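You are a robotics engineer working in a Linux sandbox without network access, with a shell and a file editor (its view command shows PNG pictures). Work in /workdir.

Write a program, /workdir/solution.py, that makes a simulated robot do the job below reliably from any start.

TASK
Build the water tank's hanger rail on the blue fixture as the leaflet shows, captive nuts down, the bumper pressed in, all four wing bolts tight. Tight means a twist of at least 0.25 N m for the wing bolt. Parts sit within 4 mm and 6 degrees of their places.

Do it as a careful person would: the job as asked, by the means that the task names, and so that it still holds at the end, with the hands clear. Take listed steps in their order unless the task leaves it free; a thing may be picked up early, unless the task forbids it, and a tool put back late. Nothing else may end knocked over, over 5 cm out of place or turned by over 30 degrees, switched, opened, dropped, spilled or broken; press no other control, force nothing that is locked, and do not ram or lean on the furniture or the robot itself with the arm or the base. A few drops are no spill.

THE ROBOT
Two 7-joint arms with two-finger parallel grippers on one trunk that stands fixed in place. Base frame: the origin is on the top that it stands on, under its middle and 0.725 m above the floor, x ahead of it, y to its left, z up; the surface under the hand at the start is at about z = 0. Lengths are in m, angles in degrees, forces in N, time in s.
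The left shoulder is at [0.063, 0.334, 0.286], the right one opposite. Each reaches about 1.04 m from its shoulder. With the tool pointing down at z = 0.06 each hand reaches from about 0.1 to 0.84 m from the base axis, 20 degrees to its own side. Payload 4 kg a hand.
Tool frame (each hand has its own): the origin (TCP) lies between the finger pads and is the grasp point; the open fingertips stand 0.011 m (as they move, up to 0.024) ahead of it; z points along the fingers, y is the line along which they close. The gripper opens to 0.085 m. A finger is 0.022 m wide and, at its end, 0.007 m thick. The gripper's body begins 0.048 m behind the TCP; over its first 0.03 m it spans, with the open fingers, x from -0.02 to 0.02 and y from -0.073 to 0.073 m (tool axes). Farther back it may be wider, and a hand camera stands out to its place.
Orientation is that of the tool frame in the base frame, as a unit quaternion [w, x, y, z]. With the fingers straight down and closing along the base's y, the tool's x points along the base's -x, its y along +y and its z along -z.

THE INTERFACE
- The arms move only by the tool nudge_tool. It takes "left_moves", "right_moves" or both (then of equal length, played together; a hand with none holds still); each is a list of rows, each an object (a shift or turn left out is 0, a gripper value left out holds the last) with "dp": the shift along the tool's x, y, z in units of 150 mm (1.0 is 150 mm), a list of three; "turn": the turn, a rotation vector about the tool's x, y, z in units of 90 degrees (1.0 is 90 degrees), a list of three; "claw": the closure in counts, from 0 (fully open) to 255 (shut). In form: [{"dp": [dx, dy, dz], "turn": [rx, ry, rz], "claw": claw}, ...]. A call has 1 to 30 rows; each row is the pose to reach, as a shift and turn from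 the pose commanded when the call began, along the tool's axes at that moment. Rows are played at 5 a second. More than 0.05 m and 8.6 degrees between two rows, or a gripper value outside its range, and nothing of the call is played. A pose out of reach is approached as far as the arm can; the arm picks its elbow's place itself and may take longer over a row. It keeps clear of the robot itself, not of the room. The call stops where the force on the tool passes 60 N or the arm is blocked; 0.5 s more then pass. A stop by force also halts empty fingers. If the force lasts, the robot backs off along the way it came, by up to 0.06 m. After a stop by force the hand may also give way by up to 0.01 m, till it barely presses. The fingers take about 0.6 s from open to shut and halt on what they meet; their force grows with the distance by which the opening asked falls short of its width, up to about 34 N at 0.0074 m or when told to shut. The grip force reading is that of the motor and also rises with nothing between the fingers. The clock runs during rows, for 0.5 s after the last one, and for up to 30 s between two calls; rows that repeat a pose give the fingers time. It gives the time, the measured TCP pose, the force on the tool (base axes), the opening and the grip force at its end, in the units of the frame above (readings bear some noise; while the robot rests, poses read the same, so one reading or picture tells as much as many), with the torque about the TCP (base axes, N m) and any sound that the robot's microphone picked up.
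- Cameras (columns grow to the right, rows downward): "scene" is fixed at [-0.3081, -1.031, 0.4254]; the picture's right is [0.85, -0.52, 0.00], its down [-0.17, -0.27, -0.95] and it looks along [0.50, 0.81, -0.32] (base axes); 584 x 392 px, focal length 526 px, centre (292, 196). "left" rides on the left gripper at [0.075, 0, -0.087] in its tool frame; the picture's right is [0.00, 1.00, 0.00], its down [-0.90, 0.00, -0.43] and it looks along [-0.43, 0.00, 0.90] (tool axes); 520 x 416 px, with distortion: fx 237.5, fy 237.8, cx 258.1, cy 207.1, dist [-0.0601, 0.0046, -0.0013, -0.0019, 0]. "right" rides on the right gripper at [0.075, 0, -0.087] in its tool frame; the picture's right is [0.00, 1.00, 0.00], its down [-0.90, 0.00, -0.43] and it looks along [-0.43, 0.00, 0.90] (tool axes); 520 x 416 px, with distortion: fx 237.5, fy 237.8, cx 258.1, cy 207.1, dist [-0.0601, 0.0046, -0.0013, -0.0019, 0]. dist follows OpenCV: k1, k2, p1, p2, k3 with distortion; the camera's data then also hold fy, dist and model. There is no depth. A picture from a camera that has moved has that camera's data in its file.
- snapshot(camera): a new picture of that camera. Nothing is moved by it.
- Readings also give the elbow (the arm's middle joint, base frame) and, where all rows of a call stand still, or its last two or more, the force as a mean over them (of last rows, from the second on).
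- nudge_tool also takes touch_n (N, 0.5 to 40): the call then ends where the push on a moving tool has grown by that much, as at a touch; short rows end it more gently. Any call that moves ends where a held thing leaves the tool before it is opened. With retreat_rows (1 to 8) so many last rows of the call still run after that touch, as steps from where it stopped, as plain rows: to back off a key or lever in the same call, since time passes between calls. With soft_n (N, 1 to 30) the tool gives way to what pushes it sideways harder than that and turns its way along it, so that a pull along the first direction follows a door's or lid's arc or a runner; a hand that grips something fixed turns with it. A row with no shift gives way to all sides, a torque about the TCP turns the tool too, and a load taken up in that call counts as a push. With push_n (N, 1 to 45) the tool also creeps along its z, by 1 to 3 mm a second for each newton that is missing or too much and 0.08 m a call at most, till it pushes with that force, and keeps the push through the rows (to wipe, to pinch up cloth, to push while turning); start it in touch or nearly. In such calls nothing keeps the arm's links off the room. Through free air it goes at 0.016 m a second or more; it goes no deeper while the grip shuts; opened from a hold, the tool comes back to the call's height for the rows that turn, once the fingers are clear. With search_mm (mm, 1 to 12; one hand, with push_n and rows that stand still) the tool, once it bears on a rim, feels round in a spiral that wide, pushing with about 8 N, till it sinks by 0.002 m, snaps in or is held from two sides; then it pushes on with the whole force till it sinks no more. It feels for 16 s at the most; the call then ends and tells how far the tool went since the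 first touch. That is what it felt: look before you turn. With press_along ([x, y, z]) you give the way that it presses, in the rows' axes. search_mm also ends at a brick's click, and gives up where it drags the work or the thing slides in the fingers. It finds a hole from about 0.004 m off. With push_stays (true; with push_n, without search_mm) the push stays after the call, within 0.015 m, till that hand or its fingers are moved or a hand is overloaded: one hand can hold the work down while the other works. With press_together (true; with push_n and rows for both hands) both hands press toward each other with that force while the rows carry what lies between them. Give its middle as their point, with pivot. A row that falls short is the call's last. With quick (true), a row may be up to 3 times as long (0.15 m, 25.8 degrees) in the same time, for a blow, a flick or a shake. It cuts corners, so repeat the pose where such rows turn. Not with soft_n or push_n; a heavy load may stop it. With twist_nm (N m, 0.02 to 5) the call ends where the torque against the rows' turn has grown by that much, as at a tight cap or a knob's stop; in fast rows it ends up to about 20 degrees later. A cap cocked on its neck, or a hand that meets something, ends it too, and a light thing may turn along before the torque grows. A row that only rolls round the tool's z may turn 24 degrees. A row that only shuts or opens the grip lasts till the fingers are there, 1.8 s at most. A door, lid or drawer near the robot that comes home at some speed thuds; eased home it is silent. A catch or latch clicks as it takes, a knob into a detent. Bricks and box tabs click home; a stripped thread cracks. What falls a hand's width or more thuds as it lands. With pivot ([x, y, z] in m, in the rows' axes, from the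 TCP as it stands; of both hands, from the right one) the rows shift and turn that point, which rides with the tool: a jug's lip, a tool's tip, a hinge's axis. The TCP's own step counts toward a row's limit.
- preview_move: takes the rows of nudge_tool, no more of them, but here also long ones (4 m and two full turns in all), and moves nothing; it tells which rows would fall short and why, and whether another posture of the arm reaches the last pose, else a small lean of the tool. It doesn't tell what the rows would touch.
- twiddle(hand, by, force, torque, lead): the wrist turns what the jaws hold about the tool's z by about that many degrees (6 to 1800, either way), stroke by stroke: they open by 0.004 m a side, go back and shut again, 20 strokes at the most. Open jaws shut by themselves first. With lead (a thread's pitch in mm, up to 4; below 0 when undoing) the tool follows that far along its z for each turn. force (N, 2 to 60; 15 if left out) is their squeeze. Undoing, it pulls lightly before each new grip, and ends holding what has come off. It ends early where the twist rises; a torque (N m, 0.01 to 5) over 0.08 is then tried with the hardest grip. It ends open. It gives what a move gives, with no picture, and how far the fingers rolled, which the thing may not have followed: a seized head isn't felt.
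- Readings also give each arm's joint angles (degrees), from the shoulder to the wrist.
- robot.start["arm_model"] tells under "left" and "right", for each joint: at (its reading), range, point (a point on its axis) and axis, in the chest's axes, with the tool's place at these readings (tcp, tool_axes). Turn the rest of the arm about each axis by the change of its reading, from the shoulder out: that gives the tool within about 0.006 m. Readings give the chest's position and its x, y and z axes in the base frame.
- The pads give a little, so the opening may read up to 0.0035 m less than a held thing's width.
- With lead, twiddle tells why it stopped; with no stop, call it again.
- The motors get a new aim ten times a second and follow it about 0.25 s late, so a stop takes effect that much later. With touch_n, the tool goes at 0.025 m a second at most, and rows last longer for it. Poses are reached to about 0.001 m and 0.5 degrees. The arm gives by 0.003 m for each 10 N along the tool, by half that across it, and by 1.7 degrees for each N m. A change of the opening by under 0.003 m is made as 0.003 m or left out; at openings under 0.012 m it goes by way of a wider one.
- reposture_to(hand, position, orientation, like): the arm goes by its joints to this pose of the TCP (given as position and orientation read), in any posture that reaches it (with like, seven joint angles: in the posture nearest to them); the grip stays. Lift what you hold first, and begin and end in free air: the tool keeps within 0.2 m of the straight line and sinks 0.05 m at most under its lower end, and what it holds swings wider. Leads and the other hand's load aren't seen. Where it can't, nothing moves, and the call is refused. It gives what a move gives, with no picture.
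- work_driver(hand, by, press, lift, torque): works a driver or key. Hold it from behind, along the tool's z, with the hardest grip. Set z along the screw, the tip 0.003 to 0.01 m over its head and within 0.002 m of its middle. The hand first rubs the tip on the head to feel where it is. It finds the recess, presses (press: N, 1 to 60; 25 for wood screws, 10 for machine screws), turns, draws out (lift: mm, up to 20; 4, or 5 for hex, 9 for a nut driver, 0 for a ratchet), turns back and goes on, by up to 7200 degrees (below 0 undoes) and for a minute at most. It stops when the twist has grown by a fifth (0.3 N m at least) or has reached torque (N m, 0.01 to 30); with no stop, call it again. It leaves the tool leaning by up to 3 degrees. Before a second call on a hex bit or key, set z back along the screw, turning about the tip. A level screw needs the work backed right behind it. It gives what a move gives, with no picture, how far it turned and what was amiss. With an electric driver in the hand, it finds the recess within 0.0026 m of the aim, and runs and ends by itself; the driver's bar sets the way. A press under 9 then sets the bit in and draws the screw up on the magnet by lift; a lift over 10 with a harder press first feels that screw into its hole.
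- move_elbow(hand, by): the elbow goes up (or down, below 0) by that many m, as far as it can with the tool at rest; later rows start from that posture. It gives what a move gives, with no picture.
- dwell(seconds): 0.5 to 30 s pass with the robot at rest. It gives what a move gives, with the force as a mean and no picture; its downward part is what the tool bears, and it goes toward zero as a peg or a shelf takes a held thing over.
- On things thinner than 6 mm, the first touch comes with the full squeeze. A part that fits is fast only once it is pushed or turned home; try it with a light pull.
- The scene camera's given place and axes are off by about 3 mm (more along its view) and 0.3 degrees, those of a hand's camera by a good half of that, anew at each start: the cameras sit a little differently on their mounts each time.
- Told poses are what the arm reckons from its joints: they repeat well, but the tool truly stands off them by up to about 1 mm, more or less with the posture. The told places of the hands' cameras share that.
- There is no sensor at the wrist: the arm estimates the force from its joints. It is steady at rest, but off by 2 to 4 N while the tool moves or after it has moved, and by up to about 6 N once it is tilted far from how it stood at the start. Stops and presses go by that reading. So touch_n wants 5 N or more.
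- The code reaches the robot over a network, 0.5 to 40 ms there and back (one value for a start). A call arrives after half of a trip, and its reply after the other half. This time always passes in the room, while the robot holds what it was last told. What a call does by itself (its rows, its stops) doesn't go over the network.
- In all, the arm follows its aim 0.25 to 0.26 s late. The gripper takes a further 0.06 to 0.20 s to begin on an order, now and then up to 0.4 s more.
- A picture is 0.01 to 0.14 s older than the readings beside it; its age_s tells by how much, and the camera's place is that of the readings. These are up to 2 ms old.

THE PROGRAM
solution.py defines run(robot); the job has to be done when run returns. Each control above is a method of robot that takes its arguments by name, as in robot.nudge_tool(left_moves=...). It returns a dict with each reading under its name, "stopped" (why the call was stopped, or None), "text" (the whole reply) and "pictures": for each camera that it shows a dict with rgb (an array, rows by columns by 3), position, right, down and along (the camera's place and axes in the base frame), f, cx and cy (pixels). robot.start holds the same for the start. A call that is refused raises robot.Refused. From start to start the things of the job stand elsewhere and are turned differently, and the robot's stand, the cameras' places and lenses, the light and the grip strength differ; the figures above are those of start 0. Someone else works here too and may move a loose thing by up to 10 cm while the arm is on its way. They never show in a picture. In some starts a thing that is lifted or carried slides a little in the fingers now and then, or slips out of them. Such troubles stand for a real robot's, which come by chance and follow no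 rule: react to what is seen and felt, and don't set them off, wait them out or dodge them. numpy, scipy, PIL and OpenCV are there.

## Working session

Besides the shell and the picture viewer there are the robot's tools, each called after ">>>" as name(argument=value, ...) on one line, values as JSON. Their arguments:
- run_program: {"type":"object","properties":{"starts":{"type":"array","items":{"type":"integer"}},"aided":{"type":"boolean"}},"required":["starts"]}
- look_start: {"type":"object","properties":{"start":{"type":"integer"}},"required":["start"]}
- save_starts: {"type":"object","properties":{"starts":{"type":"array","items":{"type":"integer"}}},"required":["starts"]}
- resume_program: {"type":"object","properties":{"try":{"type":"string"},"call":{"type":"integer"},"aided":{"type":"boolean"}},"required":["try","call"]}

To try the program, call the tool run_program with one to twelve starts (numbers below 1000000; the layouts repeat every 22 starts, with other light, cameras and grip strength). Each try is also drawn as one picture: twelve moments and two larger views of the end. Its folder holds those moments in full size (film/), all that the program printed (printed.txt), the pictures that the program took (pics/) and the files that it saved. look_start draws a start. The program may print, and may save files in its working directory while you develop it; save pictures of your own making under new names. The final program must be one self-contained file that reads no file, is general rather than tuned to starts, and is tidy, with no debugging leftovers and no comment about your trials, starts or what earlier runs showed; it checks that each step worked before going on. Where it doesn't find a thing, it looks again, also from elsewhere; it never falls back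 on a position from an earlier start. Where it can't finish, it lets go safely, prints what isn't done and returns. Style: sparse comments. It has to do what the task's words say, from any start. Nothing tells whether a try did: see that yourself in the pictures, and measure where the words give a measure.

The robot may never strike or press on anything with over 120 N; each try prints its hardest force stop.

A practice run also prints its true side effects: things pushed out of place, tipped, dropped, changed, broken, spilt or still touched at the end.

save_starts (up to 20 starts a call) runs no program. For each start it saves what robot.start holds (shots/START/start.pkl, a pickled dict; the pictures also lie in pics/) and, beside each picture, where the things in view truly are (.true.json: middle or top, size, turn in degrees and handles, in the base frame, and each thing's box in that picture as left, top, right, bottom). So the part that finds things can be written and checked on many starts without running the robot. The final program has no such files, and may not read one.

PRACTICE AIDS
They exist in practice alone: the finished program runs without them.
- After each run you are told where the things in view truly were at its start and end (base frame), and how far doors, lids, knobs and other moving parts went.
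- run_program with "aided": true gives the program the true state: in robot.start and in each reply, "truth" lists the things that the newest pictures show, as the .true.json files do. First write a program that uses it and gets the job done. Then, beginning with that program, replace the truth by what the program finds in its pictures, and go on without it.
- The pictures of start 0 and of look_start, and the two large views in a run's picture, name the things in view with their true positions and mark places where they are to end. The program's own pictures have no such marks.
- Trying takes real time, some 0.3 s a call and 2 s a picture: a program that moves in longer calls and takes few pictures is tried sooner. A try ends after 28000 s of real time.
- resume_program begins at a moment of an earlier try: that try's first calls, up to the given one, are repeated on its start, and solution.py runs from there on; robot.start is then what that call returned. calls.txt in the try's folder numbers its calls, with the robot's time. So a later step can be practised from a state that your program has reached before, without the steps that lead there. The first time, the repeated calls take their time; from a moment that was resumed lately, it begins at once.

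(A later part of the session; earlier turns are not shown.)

```bash
cd /workdir; cat dev/shapes.py dev/search.py; cat dev/show.sh; ls runs | tail -12
```

```text
# ---------------------------------------------------------------- shapes
# An edge sample is four rows: its place, the normals of the two faces that meet
# there, and a flag for rims, which count also where they are no outline.

def samples(places, first, second, rim=False):
    places = np.array(places, float) / 1000
    return np.stack(np.broadcast_arrays(places, first, second, np.full(3, float(rim))), 1)


def prism(outline, z0, z1, step=3.0, rim=False):
    """Edges of an upright prism whose outline (mm) runs counter-clockwise."""
    points = np.array(outline, float)
    sides = np.roll(points, -1, 0) - points
    lengths = np.linalg.norm(sides, axis=1)
    normals = np.c_[sides[:, 1], -sides[:, 0], 0 * lengths] / lengths[:, None]
    heights = np.arange(z0 + step / 2, z1, step)
    out = []
    for k, (p, side, length) in enumerate(zip(points, sides, lengths)):
        n = max(1, round(length / step))
        xy = p + (np.arange(n)[:, None] + 0.5) / n * side
        out += [samples(np.c_[xy, np.full(n, z1)], UP, normals[k], rim),
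                samples(np.c_[xy, np.full(n, z0)], -UP, normals[k]),
                samples(np.c_[np.tile(p, (len(heights), 1)), heights], normals[k - 1], normals[k])]
    return np.concatenate(out)


def slab(x, y, z0, z1, step=3.0, rim=False):
    return prism([(x, y), (-x, y), (-x, -y), (x, -y)], z0, z1, step, rim)


def circle(r, n, x=0.0, y=0.0):
    a = np.arange(n) * 2 * np.pi / n
    return np.c_[x + r * np.cos(a), y + r * np.sin(a)]


def hole(x, y, r, z0, z1):
    """A hole that is seen through; one with no depth stands for a dark hole's rim."""
    edges = prism(circle(r, int(8 + 2 * r), x, y)[::-1], z0, z1, 100, z0 == z1)
    return edges[edges[:, 1, 2] > 0] if z0 == z1 else edges


def lathe(profile, n=32, rim=False):
    """Edges of a turned solid; its profile (r, z in mm) runs from the bottom to the top."""
    profile = np.array(profile, float)
    along = np.diff(profile, axis=0)
    faces = np.vstack([(0, -1), along[:, ::-1] * (1, -1) / np.linalg.norm(along, axis=1)[:, None], (0, 1)])

    def spun(rz, shift=0.0):
        a = (np.arange(n) + shift) * 2 * np.pi / n
        return np.c_[rz[0] * np.cos(a), rz[0] * np.sin(a), np.full(n, rz[1])]

    out = []
    for k, point in enumerate(profile):
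        cap, side = sorted(faces[k:k + 2], key=lambda f: -abs(f[1]))
        out.append(samples(spun(point), spun(cap), spun(side), rim and k == len(profile) - 1))
    for point, side, face in zip(profile, along, faces[1:]):
        count = round(np.linalg.norm(side) / 2)
        out += [samples(spun(point + (k + 0.5) / count * side), spun(face, -0.5), spun(face, 0.5))
                for k in range(count)]
    return np.concatenate(out)


def placed(T, edges):
    out = edges.copy()
    out[:, :3] = edges[:, :3] @ T[:3, :3].T
    out[:, 0] += T[:3, 3]
    return out


def ramp(value, low, high):
    return np.clip((value - low) / (high - low), 0, 1)


def tint(rgb, hue, spread, least):
    """How well colours agree with a hue (degrees) of at least some strength."""
    u, v = rgb[..., 0] - rgb[..., 1], rgb[..., 1] - rgb[..., 2]
    off = np.abs(wrap(np.degrees(np.arctan2(v, u)) - hue))
    return ramp(off, 1.4 * spread, 0.7 * spread) * ramp(chroma(rgb), 0.6 * least, 1.2 * least)


def chroma(rgb):
    return (rgb.max(-1) - rgb.min(-1)) / (rgb.mean(-1) + 0.08)


COLOURS = {
    'blue': lambda rgb: tint(rgb, -117, 30, 0.25),
    'red': lambda rgb: tint(rgb, 6, 16, 0.3),
    'brass': lambda rgb: tint(rgb, 85, 22, 0.25),
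    'wood': lambda rgb: tint(rgb, 50, 14, 0.25),
    'black': lambda rgb: ramp(rgb.max(-1), 0.52, 0.36) * ramp(chroma(rgb), 0.45, 0.3),
    'grey': lambda rgb: ramp(chroma(rgb), 0.36, 0.2),
    'ivory': lambda rgb: ramp(chroma(rgb), 0.36, 0.2) * ramp(rgb.mean(-1), 0.35, 0.55),
}


class Kind:
    """A kind of thing. Its frame lies in the face that it is seated on, x along its length."""

    def __init__(self, name, colour, edges, boxes, face, holes=(), rest=0.0, period=180, least=0.75):
        self.name, self.colour, self.edges, self.boxes = name, COLOURS[colour], np.concatenate(edges), boxes
        self.face, self.holes, self.rest, self.period, self.least = face, holes, rest / 1000, period, least
        points = np.concatenate([corners(B, half) for B, half in boxes])
        self.middle, self.half = (points.max(0) + points.min(0)) / 2, np.ptp(points, axis=0) / 2

    def lowest(self, T):
        return (self.edges[:, 0] @ T[2, :3]).min() + T[2, 3]


FLIP = pose(R=turn('x', 180))
NESTS = (-135, -45, 45, 135)
SLOTS = (-81, -27, 27, 81)
PINS = ((-102, -11), (-78, 11), (78, -11), (102, 11))
STRIP_HOLES = ((-45, 0, 7.7), (45, 0, 7.7), (-12, -11, 3.7), (12, 11, 3.7))
RAIL_HOLES = [(x, 0, 6) for x in NESTS] + [(x, y, 3.25) for x, y in PINS] + [(0, 0, 4.2)]
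WING = [(6, 4), (12, 7), (17, 12), (19.5, 18), (18.5, 23), (14.5, 25), (10.5, 23.5), (7, 18.5), (4.5, 14)]
WING_EDGES = placed(pose(R=turn('x', 90)), prism(WING, -2.2, 2.2, 2))

FIXTURE = Kind('fixture', 'blue',
               [slab(190, 45, 0, 6, 5)] + [hole(x, 0, 10.25, 38, 38) for x in NESTS],
               [box((-190, 190), (-45, 45), (0, 6)), box((-172, 172), (-17, 17), (0, 41))]
               + [box((x - 3, x + 3), (y - 3, y + 3), (0, 68)) for x, y in PINS], (190, 45, 6))
RACK = Kind('rack', 'wood', [slab(85, 70, 0, 5)],
            [box((-85, 85), (-70, 70), (0, 6))]
            + [box((x - 3.5, x + 3.5), (-66, 66), (0, 25)) for x in (-65, -25, 25, 65)], (85, 70, 10), least=0.5)
BOARD = Kind('board', 'wood', [slab(99, 54, 0, 30)], [box((-99, 99), (-54, 54), (0, 30))], (99, 54, 30))
BLOCK = Kind('block', 'wood', [slab(22.5, 22.5, 0, 16)], [box((-23, 23), (-23, 23), (0, 16))],
             (22.5, 22.5, 16), [(0, 0, 13)], period=90)
CARTONS = [Kind('carton', 'wood', [slab(x, 75, 0, 100, 6)], [box((-x, x), (-75, 75), (0, 100))], (x, 75, 100))
           for x in (110, 130)]
EASEL = pose((0, 0, 0.003), turn('x', 60))
LEAFLET = Kind('leaflet', 'ivory', [placed(EASEL @ pose((0, 0.149, 0)), slab(210, 149, -3, 0, 6))],
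               moved(EASEL, [box((-216, 216), (0, 305), (-60, 5))]), None)
PLATE = Kind('plate', 'grey',
             [slab(29, 20, 0, 5, 2, True), hole(0, 0, 5, 5, 5), placed(FLIP, hole(0, 0, 4.6, 12.5, 12.5)),
              placed(FLIP, lathe([(8.3, 5), (8.3, 12.5)], 20))],
             [box((-29, 29), (-20, 20), (0, 5)), box((-9, 9), (-9, 9), (-12.5, 0))], (29, 20, 5), rest=25, least=0.55)
RAIL = Kind('rail', 'red', [slab(170, 25, -15, 1.5, 4)] + [hole(*h, 3, 3) for h in RAIL_HOLES],
            [box((-170, 170), (-25, 25), (-15, 3))], (170, 25, 3), rest=15)
BUMPER = Kind('bumper', 'black',
              [lathe([(12, 0), (12, 11), (7.5, 15)]), placed(FLIP, lathe([(3.9, 0.5), (3.9, 5.3)], 16))],
              [box((-12, 12), (-12, 12), (0, 15)), box((-4, 4), (-4, 4), (-5, 0))], (12, None, 10),
              rest=16, period=0)
PAD, SQUEEZED_PAD = (Kind('pad', 'black', [slab(66, y, 0, 8)] + [hole(*h, 0, 8) for h in STRIP_HOLES[:2]],
                          [box((-66, 66), (-20, 20), (0, 8))], (66, 20, 8), STRIP_HOLES[:2]) for y in (20, 19.3))
BRACKET = Kind('bracket', 'brass',
               [slab(66, 20, 0, 4), slab(2, 20, 5, 34)] + [hole(*h, 0, 4) for h in STRIP_HOLES],
               [box((-66, 66), (-20, 20), (0, 4)), box((-2, 2), (-20, 20), (4, 34))], (66, 20, 4), STRIP_HOLES[:2])
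BUSH = Kind('bush', 'ivory',
            [prism(circle(12, 32), 0, 9, 2, True), hole(0, 0, 5.5, 9, 9), placed(FLIP, hole(0, 0, 5.5, 10, 10)),
             placed(FLIP, lathe([(7.5, 1), (7.5, 10)], 24))],
            [box((-12, 12), (-12, 12), (0, 9)), box((-7.5, 7.5), (-7.5, 7.5), (-10, 0))], (12, None, 9),
            [(0, 0, 5.5)], rest=30, period=0)
BOLT = Kind('wing bolt', 'grey',
            [lathe([(4, -35), (4, -1)]), lathe([(8.8, 0), (7, 14.5)], rim=True), WING_EDGES,
             placed(flat(0, 0, 0, 180), WING_EDGES)],
            [box((-19.5, 19.5), (-2.5, 2.5), (4, 25)), box((-9.5, 9.5), (-9.5, 9.5), (0, 13)),
             box((-4, 4), (-4, 4), (-35, 0))], (19.5, 3, 20), rest=41)


# ---------------------------------------------------------------- search for a part that may lie any way

def unexplained(view, kind, things):
    """For each pixel, how much it stands out in the colour of a kind where no known thing accounts for that."""
    looks, covered = kind.colour(view.rgb) * view.clear, 0
    for thing in things:
        own = 1 if thing.kind.colour is kind.colour or thing.kind is LEAFLET else thing.kind.colour(view.rgb)
        looks = looks * (1 - view.shade(moved(np.eye(4), thing.boxes, 0.001)) * own)
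        covered = np.maximum(covered, view.shade(moved(np.eye(4), thing.boxes[:1], -0.002)))
        if thing.kind is FIXTURE:
            looks = looks * (1 - 0.7 * view.shade(thing.boxes[1:2]))
    grey = np.clip(view.rgb.mean(2) * 160, 0, 255).astype(np.uint8)
    dark = ramp(grey / (cv2.medianBlur(grey, 71) + 1.0), 0.85, 0.65)
    stands_out = np.max([dark, covered, np.linalg.norm(view.field, axis=2)], 0)
    return cv2.erode(looks.astype(np.float32), np.ones((3, 3))) * stands_out


def suspects(kind, views, things, point, count):
    """The places near a point where the pictures agree that something unexplained lies."""
    xy = np.arange(-0.2, 0.2, 0.004)
    grid = np.stack(np.meshgrid(point[0] + xy, point[1] + xy, np.arange(0.008, 0.09, 0.008)), -1).reshape(-1, 3)
    total, seen = np.zeros(len(grid)), np.zeros(len(grid))
    for view in views:
        size = 0.5 * np.median(kind.half) * view.focal[0] / np.linalg.norm(view.camera[:3, 3] - point)
        strange = cv2.GaussianBlur(unexplained(view, kind, things), (0, 0), size)
        uv = view.project(grid)[:, None]
        clear = view.pick(view.clear, uv)[:, 0]
        total += clear * np.log(0.03 + view.pick(strange, uv)[:, 0])
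        seen += clear
    score = np.where(seen > 1.5, np.exp(total / np.maximum(seen, 1)), 0)
    score *= np.exp(-np.linalg.norm(grid[:, :2] - point[:2], axis=1) / 0.4)
    out = []
    while len(out) < count and score.max() > 0.04:
        out.append(grid[score.argmax()])
        score[np.linalg.norm((grid - out[-1]) * (1, 1, 0.6), axis=1) < 0.012 + 0.6 * kind.half.max()] = 0
    return out


@functools.lru_cache(None)
def attitudes(kind):
    """Turns that cover the ways in which a part can lie."""
    step = min(20, math.degrees(0.011 / kind.half.max()))
    steep = math.degrees(math.asin(min(1, 0.04 / kind.half.max())))
    lengthwise = kind.period and kind.half.argmax() == 0
    rolls = range(0, 360 if lengthwise else kind.period or 1, 30)
    return [turn('z', yaw) @ turn('y', pitch) @ turn('x', roll) @ turn('y', 0 if lengthwise else 90)
            for pitch in np.linspace(-steep, steep, 2 * round(steep / step) + 1)
            for yaw in np.linspace(0, 180 if lengthwise else 360, endpoint=False,
                                   num=1 + int((180 if lengthwise else 360) * math.cos(math.radians(pitch)) / step))
            for roll in rolls]


def responses(view, play):
    """For eight directions, how near each pixel is to an edge that runs so, over what is usual around it."""
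    out = []
    for angle in np.arange(8) * np.pi / 4:
        along = np.maximum(view.field @ np.array([np.cos(angle), np.sin(angle)], np.float32), 0) ** 1.5 * view.clear
        near = cv2.GaussianBlur(cv2.dilate(along, np.ones((2 * play + 1,) * 2)), (0, 0), play)
        out.append(np.pad(near - 0.6 * cv2.GaussianBlur(near, (0, 0), 12), 50))
    return out


def ways_to_lie(kind, views, middle, taken, count):
    """The poses near a place, in any attitude, whose outlines agree best with the pictures."""
    span = max(0.018, 0.4 * kind.half.max())
    offsets = np.array(list(itertools.product(*[np.linspace(-span, span, 15)] * 2, np.arange(-0.018, 0.02, 0.003))))
    for other in taken:
        offsets = offsets[np.linalg.norm(middle + offsets - other, axis=1) > 0.014]
    if not len(offsets):
        return []
    sights = []
    for view in views:
        shift = np.round(view.project(middle + offsets) - view.project(middle)).astype(int)
        n = min(40, np.abs(shift).max())
        sights.append((view.among([]), inv(view.camera), responses(view, 2 if kind.period else 1), n, np.clip(shift, -n, n) + n))
    found = []
    for R in attitudes(kind):
        T = pose(middle - R @ kind.middle, R)
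        score = np.where(kind.lowest(T) + offsets[:, 2] > -0.005, 0.0, -9.0)
        for view, back, maps, n, at in sights:
            _, uv, out = view.outline(kind, back @ T)
            keep = slice(None, None, len(uv) // 50 + 1)
            ways = np.round(np.arctan2(out[keep, 1], out[keep, 0]) * 8 / np.pi).astype(int) % 8
            total = np.zeros((2 * n + 1,) * 2, np.float32)
            for (u, v), k in zip(np.round(uv[keep]).astype(int) + 50, ways):
                total += maps[k][v - n:v + n + 1, u - n:u + n + 1]
            score += total[at[:, 1], at[:, 0]] / (len(ways) + 8)
        found.append((score.max(), shifted(T, offsets[score.argmax()])))
    return [T for _, T in sorted(found, key=lambda f: -f[0])[:count]]


def borne(kind, T, things):
    """Whether the table or a known thing lies right under a part."""
    if kind.lowest(T) < 0.004:
        return kind.lowest(T) > -0.005
    points = apply(T, kind.edges[:, 0])
    boxes = stack([b for thing in things for b in thing.boxes])
    above, below = (ball_gaps(points + dz * UP, np.zeros(len(points)), *boxes).min(1) < 0 for dz in (0.003, -0.004))
    return (below & ~above).sum() > 1


def evidence(kind, T, views):
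    """How well the pictures bear out a part at T, by its edges and by its colour; two of them have to."""
    shares, weights = [], []
    for view in views:
        C = inv(view.camera) @ T
        places, uv, out, trust = view.match(kind, C, 1.5)
        if len(trust) > 7:
            miss = ((view.pixels(apply(C, places)) - uv) * out).sum(1) - 0.2
            colour = kind.colour(view.pick(view.rgb, (uv - 1.5 * out)[:, None])).mean()
            shares.append((np.minimum(1, 2 * trust) * (np.abs(miss) < 1)).mean() * ramp(colour, 0.2, 0.7))
            bare = view.among([])
            bare.clear = np.ones_like(view.clear)
            weights.append(min(1, 1.6 * len(trust) / (len(bare.outline(kind, C)[0]) + 15)))
    faint = kind is BUMPER and T[2, 2] < 0 or kind is BUSH and T[2, 2] < -0.96 and kind.lowest(T) < 0.004
    return float(np.dot(shares, weights) / max(sum(weights), 1.6)) * (1.17 if faint else 1)


def fit_free(kind, T, views, reaches=(6, 4, 3, 2, 1.5, 1.5)):
    """Fit all six ways in which a part may be off."""
    sway = min(12, math.degrees(0.005 / kind.half.max()))
    return fit(kind, T, views, (4, 4, 4, 12, sway, sway * bool(kind.period)), reaches, T @ pose(kind.middle))[0]


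def right_way_up(T, views):
    """A pad's faces differ only in where its small holes let the light through."""
    def light(T):
        holes = apply(T, np.array([(x, y, 4) for x, y, _ in STRIP_HOLES[2:]]) / 1000)
        return sum(view.pick(view.rgb.mean(2), view.project(holes)[:, None]).sum() for view in views)

    upper, lower = sorted([T, T @ pose((0, 0, 0.008)) @ FLIP], key=tilt_of)
    note('light', light(upper), light(lower))
    return lower if light(lower) > 1.2 * light(upper) else upper


def locate(kind, views, things, middle, guesses=()):
    """The pose near a place that the pictures bear out best, other than that of a known part, and how well."""
    views = [view.among([b for t in things for b in t.boxes if gap(t.T, pose(middle))[0] < 0.25]) for view in views]
    known = [apply(t.T, kind.middle) for t in things if t.kind is kind]
    poses = [fit_free(kind, T, views) for T in [*guesses, *ways_to_lie(kind, views, middle, known, 30)]]
    fits = [(T, evidence(kind, T, views)) for T in poses if borne(kind, T, things)
            and all(np.linalg.norm(apply(T, kind.middle) - p) > 0.012 for p in known)]
    T, met = max(fits, key=lambda f: f[1], default=(pose(middle), 0))
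    if abs(T[2, 2]) > 0.96:
        level = flat(*apply(T, kind.middle), yaw_of(T)) @ (np.eye(4) if T[2, 2] > 0 else FLIP) @ pose(-kind.middle)
        raised = kind.lowest(level) > 0.004
        level = level if raised else shifted(level, -kind.lowest(level) * UP)
        level = fit(kind, level, views, (2, 2, 2 * raised, 0, 0, 3 * bool(kind.period)))[0]
        if evidence(kind, level, views) > met - 0.04:
            T, met = level, max(met, evidence(kind, level, views))
    return right_way_up(T, views) if kind is PAD else T, met
show () 
{ 
    awk -v a=$2 -v b=$3 '{ if (match($0,/c[0-9]+ /)) {n=substr($0,RSTART+1,RLENGTH-2)+0; if (n>=a && n<=b) print } }' runs/$1/out.txt | sed "s/nudge //; s/(right hand)//; s/(left hand)//; s/; the commanded.*//" | cut -c1-${4:-200}
}
043_start116
044_start117
044_start118
044_start119
044_start120
045_start119
046_start121
046_start122
046_start124
046_start129
046_start130
046_start137
```

```bash
cd /workdir; . dev/show.sh; show 046_start124 590 640 260
```

```text
  c590 t1248 r  p[209.7, 169.9, 141.8] f[-1.0, 2.0, -1.0] m[-0.07, -0.03, -0.21] w20.1 g0  
  c591 t1249 r  p[209.6, 169.9, 141.8] f[-1.0, 1.0, -1.0] m[-0.06, -0.02, -0.22] w20.1 g0  
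  c592 t1251 repos r  p[213.2, 201.0, 168.4] f[0.0, 1.0, -0.0] m[0.0, 0.11, -0.22] w20.1 g0  
  c593 t1252 repos r  p[209.4, 259.9, 146.9] f[-1.0, 2.0, 0.0] m[-0.07, -0.24, -0.28] w20.1 g0  
  c594 t1254 r  p[209.6, 259.5, 147.1] f[-1.0, 2.0, 2.0] m[-0.11, -0.16, -0.13] w20.1 g0  
  c595 t1255 r  p[209.5, 259.4, 148.0] f[-2.0, 2.0, 2.0] m[-0.2, -0.22, -0.19] w20.1 g0  
  c597 t1256 r  p[210.0, 259.6, 148.0] f[-1.0, 3.0, 0.0] m[-0.36, -0.15, -0.22] w20.1 g0  
  c598 t1257 r  p[209.8, 259.6, 148.2] f[-2.0, 3.0, 0.0] m[-0.39, -0.18, -0.22] w20.1 g0  
* [c599 p97] wings (210.0 259.0 75.6|71.2 t0.3) 0.6400
  c600 t1259 r  p[209.7, 259.5, 147.7] f[-1.0, 2.0, 1.0] m[-0.22, -0.07, -0.13] w20.1 g0  
  c601 t1260 r  p[209.7, 259.5, 147.9] f[-1.0, 2.0, 1.0] m[-0.22, -0.08, -0.13] w20.1 g0  
  c602 t1262 r {'touch_n': 10} p[210.0, 258.9, 118.9] f[-2.0, 3.0, 0.0] m[-0.31, -0.16, -0.14] w20.1 g0  
  c603 t1263 r  p[210.1, 258.9, 119.0] f[-2.0, 2.0, 0.0] m[-0.27, -0.18, -0.18] w4.4 g27  
  c604 t1269 r {'twist_nm': 0.4, 'push_n': 4} p[210.3, 259.9, 118.1] f[-2.0, -0.0, 4.0] m[-0.01, -0.15, -0.06] w4.4 g27  
  c605 t1270 r  p[210.2, 259.6, 116.8] f[-1.0, 2.0, 0.0] m[-0.32, -0.03, -0.19] w47.9 g0  
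  c606 t1274 r  p[210.0, 259.6, 116.6] f[-2.0, 3.0, -0.0] m[-0.39, -0.19, -0.1] w47.9 g0  
  c607 t1275 r  p[210.0, 259.7, 118.1] f[-1.0, 2.0, -1.0] m[-0.28, -0.07, -0.05] w47.9 g0  
  c608 t1276 r  p[210.0, 259.5, 118.5] f[2.0, 3.0, 1.0] m[-0.32, 0.1, -0.21] w4.4 g27  
  c609 t1282 r {'twist_nm': 0.4, 'push_n': 4} p[209.7, 259.3, 117.6] f[-1.0, 2.0, 4.0] m[-0.26, -0.15, -0.04] w4.4 g26  
  c610 t1283 r  p[209.8, 259.3, 116.3] f[-1.0, 2.0, 1.0] m[-0.22, -0.07, -0.12] w47.9 g0  
  c611 t1287 r  p[209.6, 259.1, 116.0] f[-4.0, 1.0, 1.0] m[-0.03, -0.42, -0.15] w47.9 g0  
  c612 t1288 r  p[209.8, 259.8, 117.5] f[-3.0, 3.0, 2.0] m[-0.41, -0.37, -0.11] w47.9 g0  
  c613 t1289 r  p[209.7, 259.7, 117.2] f[-2.0, 2.0, 2.0] m[-0.31, -0.19, -0.03] w4.4 g27  
  c614 t1295 r {'twist_nm': 0.4, 'push_n': 4} p[209.7, 259.1, 116.0] f[-2.0, -1.0, 4.0] m[-0.14, -0.07, -0.02] w4.4 g26  
  c615 t1296 r  p[209.6, 260.2, 115.2] f[-1.0, 1.0, 2.0] m[0.03, -0.15, -0.16] w47.9 g0  
  c616 t1300 r  p[209.2, 259.6, 114.9] f[-0.0, 2.0, -1.0] m[-0.15, 0.12, -0.15] w47.9 g0  
  c617 t1300 r  p[209.9, 259.2, 117.1] f[1.0, 1.0, 1.0] m[-0.12, 0.15, -0.06] w47.9 g0  
  c618 t1302 r  p[209.8, 259.2, 116.9] f[1.0, 1.0, 0.0] m[-0.16, 0.17, -0.09] w4.4 g27  
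  c619 t1307 r {'twist_nm': 0.4, 'push_n': 4} p[209.1, 259.7, 114.0] f[-5.0, 2.0, 4.0] m[-0.19, -0.1, -0.11] w4.4 g26  
  c620 t1310 r  p[209.1, 259.9, 113.7] f[-2.0, 2.0, 0.0] m[-0.29, -0.17, -0.21] w47.9 g0  
  c621 t1314 r  p[210.1, 259.2, 112.7] f[1.0, 2.0, -0.0] m[-0.12, 0.16, -0.07] w47.9 g0  
  c622 t1315 r  p[209.3, 259.9, 114.7] f[0.0, 2.0, 2.0] m[-0.21, 0.03, -0.11] w47.9 g0  
  c623 t1316 r  p[210.2, 259.1, 114.9] f[-2.0, 0.0, 3.0] m[0.05, -0.19, -0.15] w47.9 g0  
  c624 t1317 r  p[209.8, 259.1, 114.8] f[-2.0, 1.0, 2.0] m[-0.01, -0.12, -0.11] w4.4 g27  
  c625 t1322 r {'twist_nm': 0.4, 'push_n': 4} p[209.6, 260.2, 113.6] f[-3.0, 2.0, 3.0] m[-0.09, 0.02, -0.05] w4.4 g27  
  c626 t1323 r  p[210.1, 260.0, 112.2] f[-4.0, 2.0, 2.0] m[-0.21, -0.67, -0.08] w47.9 g0  
  c627 t1327 r  p[210.2, 259.2, 112.2] f[-0.0, 3.0, 1.0] m[-0.23, 0.0, -0.11] w47.9 g0  
  c628 t1328 r  p[209.2, 259.6, 114.1] f[-2.0, 2.0, 0.0] m[-0.26, -0.28, -0.19] w47.9 g0  
  c629 t1329 r  p[210.1, 259.9, 113.6] f[-2.0, 0.0, 2.0] m[-0.01, -0.31, 0.04] w47.9 g0  
  c630 t1330 r  p[209.8, 259.8, 113.4] f[-3.0, 1.0, 1.0] m[0.01, -0.23, 0.0] w4.4 g27  
  c631 t1336 r {'twist_nm': 0.4, 'push_n': 4} p[210.7, 258.8, 113.0] f[-0.0, -2.0, 5.0] m[0.12, -0.12, -0.04] w4.4 g27  heard: thud, thud, thud, thud
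  c632 t1337 r  p[210.2, 258.9, 113.0] f[-1.0, 2.0, 0.0] m[-0.14, -0.03, -0.11] w47.9 g0  
  c633 t1341 r  p[210.2, 260.2, 111.6] f[-1.0, 2.0, 0.0] m[-0.22, -0.06, -0.08] w47.9 g0  
  c634 t1342 r  p[209.7, 259.1, 113.0] f[-2.0, 0.0, 1.0] m[0.18, -0.22, -0.14] w47.9 g0  
  c635 t1343 r  p[209.6, 259.2, 113.3] f[-2.0, 0.0, 1.0] m[0.18, -0.22, -0.14] w47.9 g0  
  c636 t1344 r  p[210.2, 259.2, 113.2] f[0.0, 1.0, 1.0] m[0.04, -0.21, -0.16] w4.4 g27  
  c637 t1350 r {'twist_nm': 0.4, 'push_n': 4} p[210.0, 259.5, 112.3] f[-1.0, 0.0, 3.0] m[-0.17, -0.3, -0.08] w4.4 g26  
  c638 t1352 r  p[209.7, 259.5, 112.1] f[-2.0, 2.0, -2.0] m[-0.12, -0.31, -0.12] w47.9 g0  
  c639 t1356 r  p[208.8, 259.2, 109.2] f[-1.0, 2.0, 0.0] m[-0.1, -0.07, -0.14] w47.9 g0  
  c640 t1357 r  p[210.3, 259.5, 113.0] f[-2.0, 2.0, 1.0] m[-0.1, -0.32, -0.16] w47.9 g0  
```

```bash
cd /workdir; cat dev/debug.py; cat dev/x1.py; cat dev/jolt.py; cat dev/ev.sh
```

```text
# ---- development only
import pickle, os, time, traceback
LOG = []
OUT = []
_print = print
def print(*a):
    OUT.append(' '.join(map(str, a)))
STATE = {'calls': 0, 'reply': None}
def fmt(T): return '(%.1f %.1f %.1f|%.1f t%.1f)' % (*(T[:3, 3] * 1000), yaw_of(T), tilt_of(T))
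def diff(A, B):
    return 'd(%.1f %.1f %.1f|%.1f %.1f %.1f)' % (*((B - A)[:3, 3] * 1000), *np.degrees(rotvec(B[:3, :3] @ A[:3, :3].T)))
def truth_near(kind, T):
    c = [t for t in (STATE.get('truth') or []) if kind.name in t['name']]
    if not c: return ''
    mid = np.array([corners(B, h) for B, h in kind.boxes]).reshape(-1, 3)
    mid = apply(T, (mid.min(0) + mid.max(0)) / 2)
    t = min(c, key=lambda t: np.linalg.norm(np.array(t['centre']) - mid))
    return 'truth-est[%.1f %.1f %.1f y%.0f t%d]' % (*((np.array(t['centre']) - mid) * 1000), wrap(t['yaw'] - yaw_of(T), 180), t['tilt'])
def note(what, *a):
    if what == 'refit':
        s = '%s %s %s met %.2f n%d %s' % (a[0].kind.name, fmt(a[1]), diff(a[0].T, a[1]), a[2], a[3], truth_near(a[0].kind, a[1]))
        LOG[-1]['fits'].append((a[0].kind.name, a[1]))
    elif what in ('suspect', 'found'):
        s = '%s %s met %.2f views %d %s' % (a[0].name, fmt(a[1]), a[2], a[3], truth_near(a[0], a[1]))
        for l in LOG[-a[3]:]: l['fits'].append((a[0].name, a[1]))
    elif what == 'held':
        s = '%s %s met %.2f %s' % (a[0].kind.name, diff(a[3], a[1]), a[2], truth_near(a[0].kind, a[3]))
        LOG[-1]['fits'].append((a[0].kind.name, a[1]))
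    elif what in ('plan', 'relay'):
        p = a[1]
        s = '%s %s lean %.0f grip %.0f from %s to %s cost %.1f' % (a[0].kind.name, p.arm.name, p.lean, p.grip.width * 1000, fmt(a[0].T), fmt(p.goal), p.cost)
    else:
        s = ' '.join(fmt(x) if isinstance(x, np.ndarray) and x.shape == (4, 4) else '%.4f' % x if isinstance(x, float) else str(x) for x in a)
    print('* [c%d p%d] %s %s' % (STATE['calls'], len(LOG) - 1, what, s))
class Spy:
    def __init__(s, robot): s.r = robot; s.start = robot.start; s.Refused = robot.Refused
    def __getattr__(s, name):
        f = getattr(s.r, name)
        def call(**k):
            STATE['calls'] += 1
            try: r = f(**k)
            except s.Refused as e:
                STATE['calls'] -= 1; print('  c%d %s REFUSED %s' % (STATE['calls'], name, e)); raise
            if r.get('truth'): STATE['truth'] = r['truth']
            if 'heard' in r and 'keys' not in STATE: STATE['keys'] = 1; print('  heard key', repr(r['heard']))
            if name in ('snapshot', 'preview_move'): return r
            h = k.get('hand') or ('left' if 'left_moves' in k else 'right' if 'right_moves' in k else None)
            if h:
                opts = {a: (np.round(b, 2).tolist() if not isinstance(b, (str, bool)) else b) for a, b in k.items() if a not in ('left_moves', 'right_moves', 'hand', 'position', 'orientation', 'like', 'press_along')}
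                extra = [l for l in r['text'].split('\n') if l.strip() and not l.startswith(('left_', 'right_', 'clock', 'chest', 'left joints', 'right joints'))]
                print('  c%d t%.0f %s %s %s p%s f%s m%s w%.1f g%.0f %s %s' % (STATE['calls'], r['clock'], name[:5], h[0], opts or '', np.round(np.array(r[h + '_position']) * 1000, 1).tolist(), np.round(r[h + '_ft_force'], 0).tolist(), np.round(r[h + '_torque'], 2).tolist(), r[h + '_grip_width'] * 1000, r[h + '_grasp_force'], 'STOP ' + r['stopped'].split('; the commanded')[0] if r['stopped'] else '', '|'.join(l for l in extra if not l.startswith(('stopped in', 'stops so')))[:300]))
            return r
        return call
def _look(self):
    r = self.robot.snapshot(camera=self.name)
    picture = r['pictures'][self.name]
    view = View(picture, self)
    LOG.append(dict(cam=self.name, picture=picture, tool=self.tool, width=self.width, q=self.joints, mount=self.mount, white=self.white, load=self.load, truth=r.get('truth'), fits=[], call=STATE['calls']))
    return view
Arm.look = _look
KINDS = [FIXTURE, RACK, BOARD, BLOCK, *CARTONS, LEAFLET, PLATE, RAIL, BUMPER, PAD, BRACKET, BUSH, BOLT]
POINTS = {}
def checkpoint(cell):
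    POINTS[STATE['calls']] = dict(things=[(KINDS.index(t.kind), {k: v for k, v in vars(t).items() if k not in ('kind', 'slots')}, [(KINDS.index(p), x, y) for p, x, y in t.slots]) for t in cell.things],
        arms=[dict(mount=a.mount, white=a.white, parked=a.parked, rest=a.rest) for a in cell.arms], model=cell.robot.start['arm_model'], reply={k: v for k, v in cell.reply.items() if k != 'pictures'})
    POINTS[STATE['calls']] = copy.deepcopy(POINTS[STATE['calls']])
    print('* checkpoint', STATE['calls'])
def restore(robot, folder, call):
    P = pickle.load(open('/workdir/runs/%s/points.pkl' % folder, 'rb'))[call]
    robot.start = {**P['reply'], **robot.start, 'arm_model': P['model']}
    STATE['calls'] = call
    cell = Cell(robot)
    for k, d, slots in P['things']:
        t = Thing(KINDS[k], d['T']); vars(t).update(d); cell.things.append(t); t.slots = [(KINDS[p], x, y) for p, x, y in slots]
    cell.fixture = cell.of(FIXTURE)[0]
    if P.get('snapped'): cell.of(BUMPER)[0].finished = True
    for a, d in zip(cell.arms, P['arms']): vars(a).update(d)
    return cell
_run = run
RESUME = None
def resumed(cell):
    try: build(cell)
    except (Stuck, Trouble) as why: print('Stopped:', why)
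    for action, arm in itertools.product((let_go, Arm.park), cell.arms): action(arm)
    print(left_undone(cell))
def run(robot):
    robot = Spy(robot)
    try:
        if RESUME: resumed(restore(robot, *RESUME))
        else: _run(robot)
    except Exception:
        print(traceback.format_exc())
    finally:
        _print(([o for o in OUT if o.startswith('Stopped')] + OUT[-1:])[0][-160:])
        open('out.txt', 'w').write('\n'.join(OUT) + '\n')
        pickle.dump(LOG, open('log.pkl', 'wb')); pickle.dump(POINTS, open('points.pkl', 'wb'))
RESUME=('044_start119',226)
_nt = next_task
def next_task(cell):
    t = _nt(cell)
    return None if t[1].kind is BRACKET else t
import pickle,sys,glob,re,numpy as np
for f in sorted(sum([glob.glob('/workdir/runs/%s*/log.pkl'%p) for p in sys.argv[1:]],[])):
    try: L=pickle.load(open(f,'rb'))
    except Exception as e: continue
    out=open(f.replace('log.pkl','out.txt')).read().split('\n')
    plans=[(int(re.search(r'\[c(\d+)',o).group(1)),o.split('] ')[1][:34]+o[o.find(' to '):][:22]) for o in out if '] plan ' in o]
    prev=None
    for i,l in enumerate(L):
        T=l['truth']
        if not T: continue
        on=[x for x in T if abs(x['centre'][0]-.21)<.02 and .033<x['centre'][2]<.08 and min(abs(x['centre'][1]-.215),abs(x['centre'][1]+.185))<.15 and 'board' not in x['name'] and not ('bolt' in x['name'] and x['centre'][2]<.05)]
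        if prev:
            ch=[]
            for p in prev:
                c=[x for x in T if x['name']==p['name']]
                if not c: continue
                x=min(c,key=lambda x:np.linalg.norm(np.array(x['centre'])-p['centre']))
                d=np.linalg.norm(np.array(x['centre'])-p['centre'])*1000; dy=abs((x['yaw']-p['yaw']+90)%180-90)
                if d<30 and (d>1.5 or dy>3): ch.append('%s %.0f/%.0f'%(p['name'].split()[-1],d,dy))
                elif d>30 and any(x['centre'][2]<.03 and x['tilt']>20 for x in c): ch.append(p['name'].split()[-1]+' GONE')
            if ch and l['call']<max(p[0] for p in plans)+30:
                print(f.split('/')[3],'p%d c%d'%(i,l['call']),[p for p in plans if p[0]<l['call']][-1][1],'|',ch)
        prev=on
#!/bin/bash
for d in /workdir/runs/$1*; do echo "== $(basename $d)"; grep "^\*\|^Stop\|Error\|REFUSED\|heard: [^s]" $d/out.txt | grep -v "light\|refit\|checkpoint\|twist\|short\|suspect\|SLIPPED\|slipped from" | awk '/\] plan/{if(show>0){print;show--};next}{print;show=1}' | sed 's/truth-est//; s/ cost.*//; s/^\* //' | cut -c1-${2:-140}; done
```

```bash
cd /workdir; . dev/show.sh; cat /tmp/t3.py; grep -n "wings\|TROUBLE\|thud\|twist \|found" runs/046_start121/out.txt | grep -v twist_nm | cut -c1-170 | tail -60
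```

```text
import pickle,sys
L=pickle.load(open('/workdir/runs/%s/log.pkl'%sys.argv[1],'rb'))
for i in range(int(sys.argv[2]),int(sys.argv[3])):
    l=L[i]; print(i,l['call'],' '.join('%s(%.0f %.0f %.1f y%.0f t%.0f)'%(t['name'].split()[-1][:4],*[1000*c for c in t['centre']],t['yaw'],t['tilt']) for t in l['truth'] if any(k in t['name'] for k in sys.argv[4].split(','))))
538:* [c499 p93] wings (209.1 -140.2 79.3|165.2 t0.2) 0.5354
613:* [c573 p93] twist -0.1500 (211.2 -140.5 108.7|-53.7 t180.0) (210.7 -139.9 67.6|-50.1 t0.0)
617:* [c576 p93] twist 0.6200 (211.4 -140.5 108.7|-59.7 t179.9) (210.7 -139.9 67.6|-55.5 t0.0)
628:* [c587 p95] wings (210.2 -230.5 80.0|-150.0 t0.6) 0.5613
686:* [c644 p95] twist -0.0600 (211.1 -230.1 111.8|26.5 t179.8) (210.7 -230.0 71.3|31.4 t0.0)
708:* [c665 p95] twist 0.5700 (211.1 -230.4 109.0|-8.0 t179.7) (210.7 -230.0 68.9|-4.6 t0.0)
718:* [c675 p97] wings (210.1 -49.6 79.0|106.1 t0.0) 0.6294
795:* [c751 p97] twist 0.5700 (212.3 -47.7 109.1|-123.8 t179.7) (210.2 -49.6 68.8|-120.2 t0.0)
805:* [c761 p99] wings (210.4 -322.0 76.3|-29.8 t0.2) 0.4015
807:* [c762 p99] TROUBLE a wing bolt is not in its place
820:* [c784 p105] found wing bolt (208.4 -320.0 85.8|-9.0 t2.3) met 0.75 views 3 truth-est[-0.3 0.1 0.1 y-0 t2]
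838:* [c798 p106] TROUBLE the left hand fell short: stopped in row 2 (left hand): the arm was blocked; the commanded pose is now the measured one
854:* [c823 p112] found wing bolt (209.8 -318.0 85.6|170.9 t0.0) met 0.73 views 3 truth-est[-0.8 -0.0 0.4 y0 t2]
867:* [c832 p113] TROUBLE a wing bolt slipped from the fingers
880:* [c854 p119] found wing bolt (174.1 -238.4 16.3|-95.9 t71.3) met 0.65 views 3 truth-est[38.7 3.7 56.3 y89 t8]
886:* [c864 p122] found wing bolt (214.3 -324.1 81.3|20.6 t155.2) met 0.52 views 3 truth-est[-0.9 3.6 -5.8 y-35 t8]
905:* [c897 p131] found wing bolt (172.0 -234.2 20.0|-176.9 t90.6) met 0.42 views 3 truth-est[40.6 9.2 51.0 y-10 t8]
916:* [c918 p137] found wing bolt (213.5 -314.3 84.6|-18.8 t18.6) met 0.63 views 3 truth-est[-0.8 -6.1 0.1 y5 t8]
921:* [c921 p137] TROUBLE a place could not be looked at
939:* [c954 p146] found wing bolt (173.0 -234.0 18.8|-177.3 t89.7) met 0.48 views 3 truth-est[39.8 8.9 52.3 y-10 t8]
950:* [c975 p152] found wing bolt (215.8 -320.1 64.9|175.6 t177.1) met 0.67 views 3 truth-est[-3.7 1.3 10.1 y-10 t8]
958:* [c987 p155] found wing bolt (173.9 -233.6 11.1|-167.6 t83.6) met 0.63 views 3 truth-est[38.9 8.6 60.5 y-19 t8]
971:* [c1008 p161] found wing bolt (212.4 -319.1 84.5|-14.1 t12.2) met 0.66 views 3 truth-est[0.6 0.1 0.4 y0 t8]
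990:* [c1023 p162] TROUBLE the left hand fell short: stopped in row 2 (left hand): the arm was blocked; the commanded pose is now the measured one
1005:* [c1047 p168] found wing bolt (216.0 -319.5 84.5|-13.6 t0.0) met 0.69 views 3 truth-est[-3.0 0.5 0.5 y-0 t6]
1019:* [c1057 p169] TROUBLE a wing bolt slipped from the fingers
1030:* [c1077 p175] found wing bolt (211.0 -319.8 77.0|-21.0 t0.0) met 0.72 views 3 truth-est[-1.0 -0.2 1.0 y-0 t0]
1048:* [c1097 p180] wings (211.0 -320.1 79.8|-20.6 t0.4) 0.5684
1124:* [c1172 p180] twist 0.3000 (211.1 -320.9 108.0|-31.1 t179.8) (210.8 -320.2 68.0|-27.7 t0.0)
1128:* [c1175 p180] twist 0.4100 (211.0 -321.4 108.0|-75.9 t179.9) (210.8 -320.2 67.8|-71.2 t0.0)
1143:* [c1189 p180] TROUBLE the fingers missed the wings of a bolt
1151:* [c1197 p182] wings (210.6 -320.9 70.8|-61.0 t0.1) 0.5754
1158:* [c1203 p182] TROUBLE the fingers missed the wings of a bolt
1166:* [c1211 p184] wings (210.3 -320.7 71.0|-61.7 t0.3) 0.5090
1173:* [c1217 p184] twist 0.0500 (211.1 -321.2 117.7|-80.5 t179.8) (210.8 -320.2 75.8|-75.5 t0.0)
1177:* [c1220 p184] TROUBLE the fingers missed the wings of a bolt
1187:* [c1230 p186] wings (210.2 -320.9 69.8|-60.7 t0.3) 0.5897
1194:* [c1236 p186] twist -0.1100 (210.1 -320.7 117.5|-70.2 t179.8) (210.8 -320.2 75.7|-65.3 t0.0)
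1198:* [c1239 p186] TROUBLE the fingers missed the wings of a bolt
```

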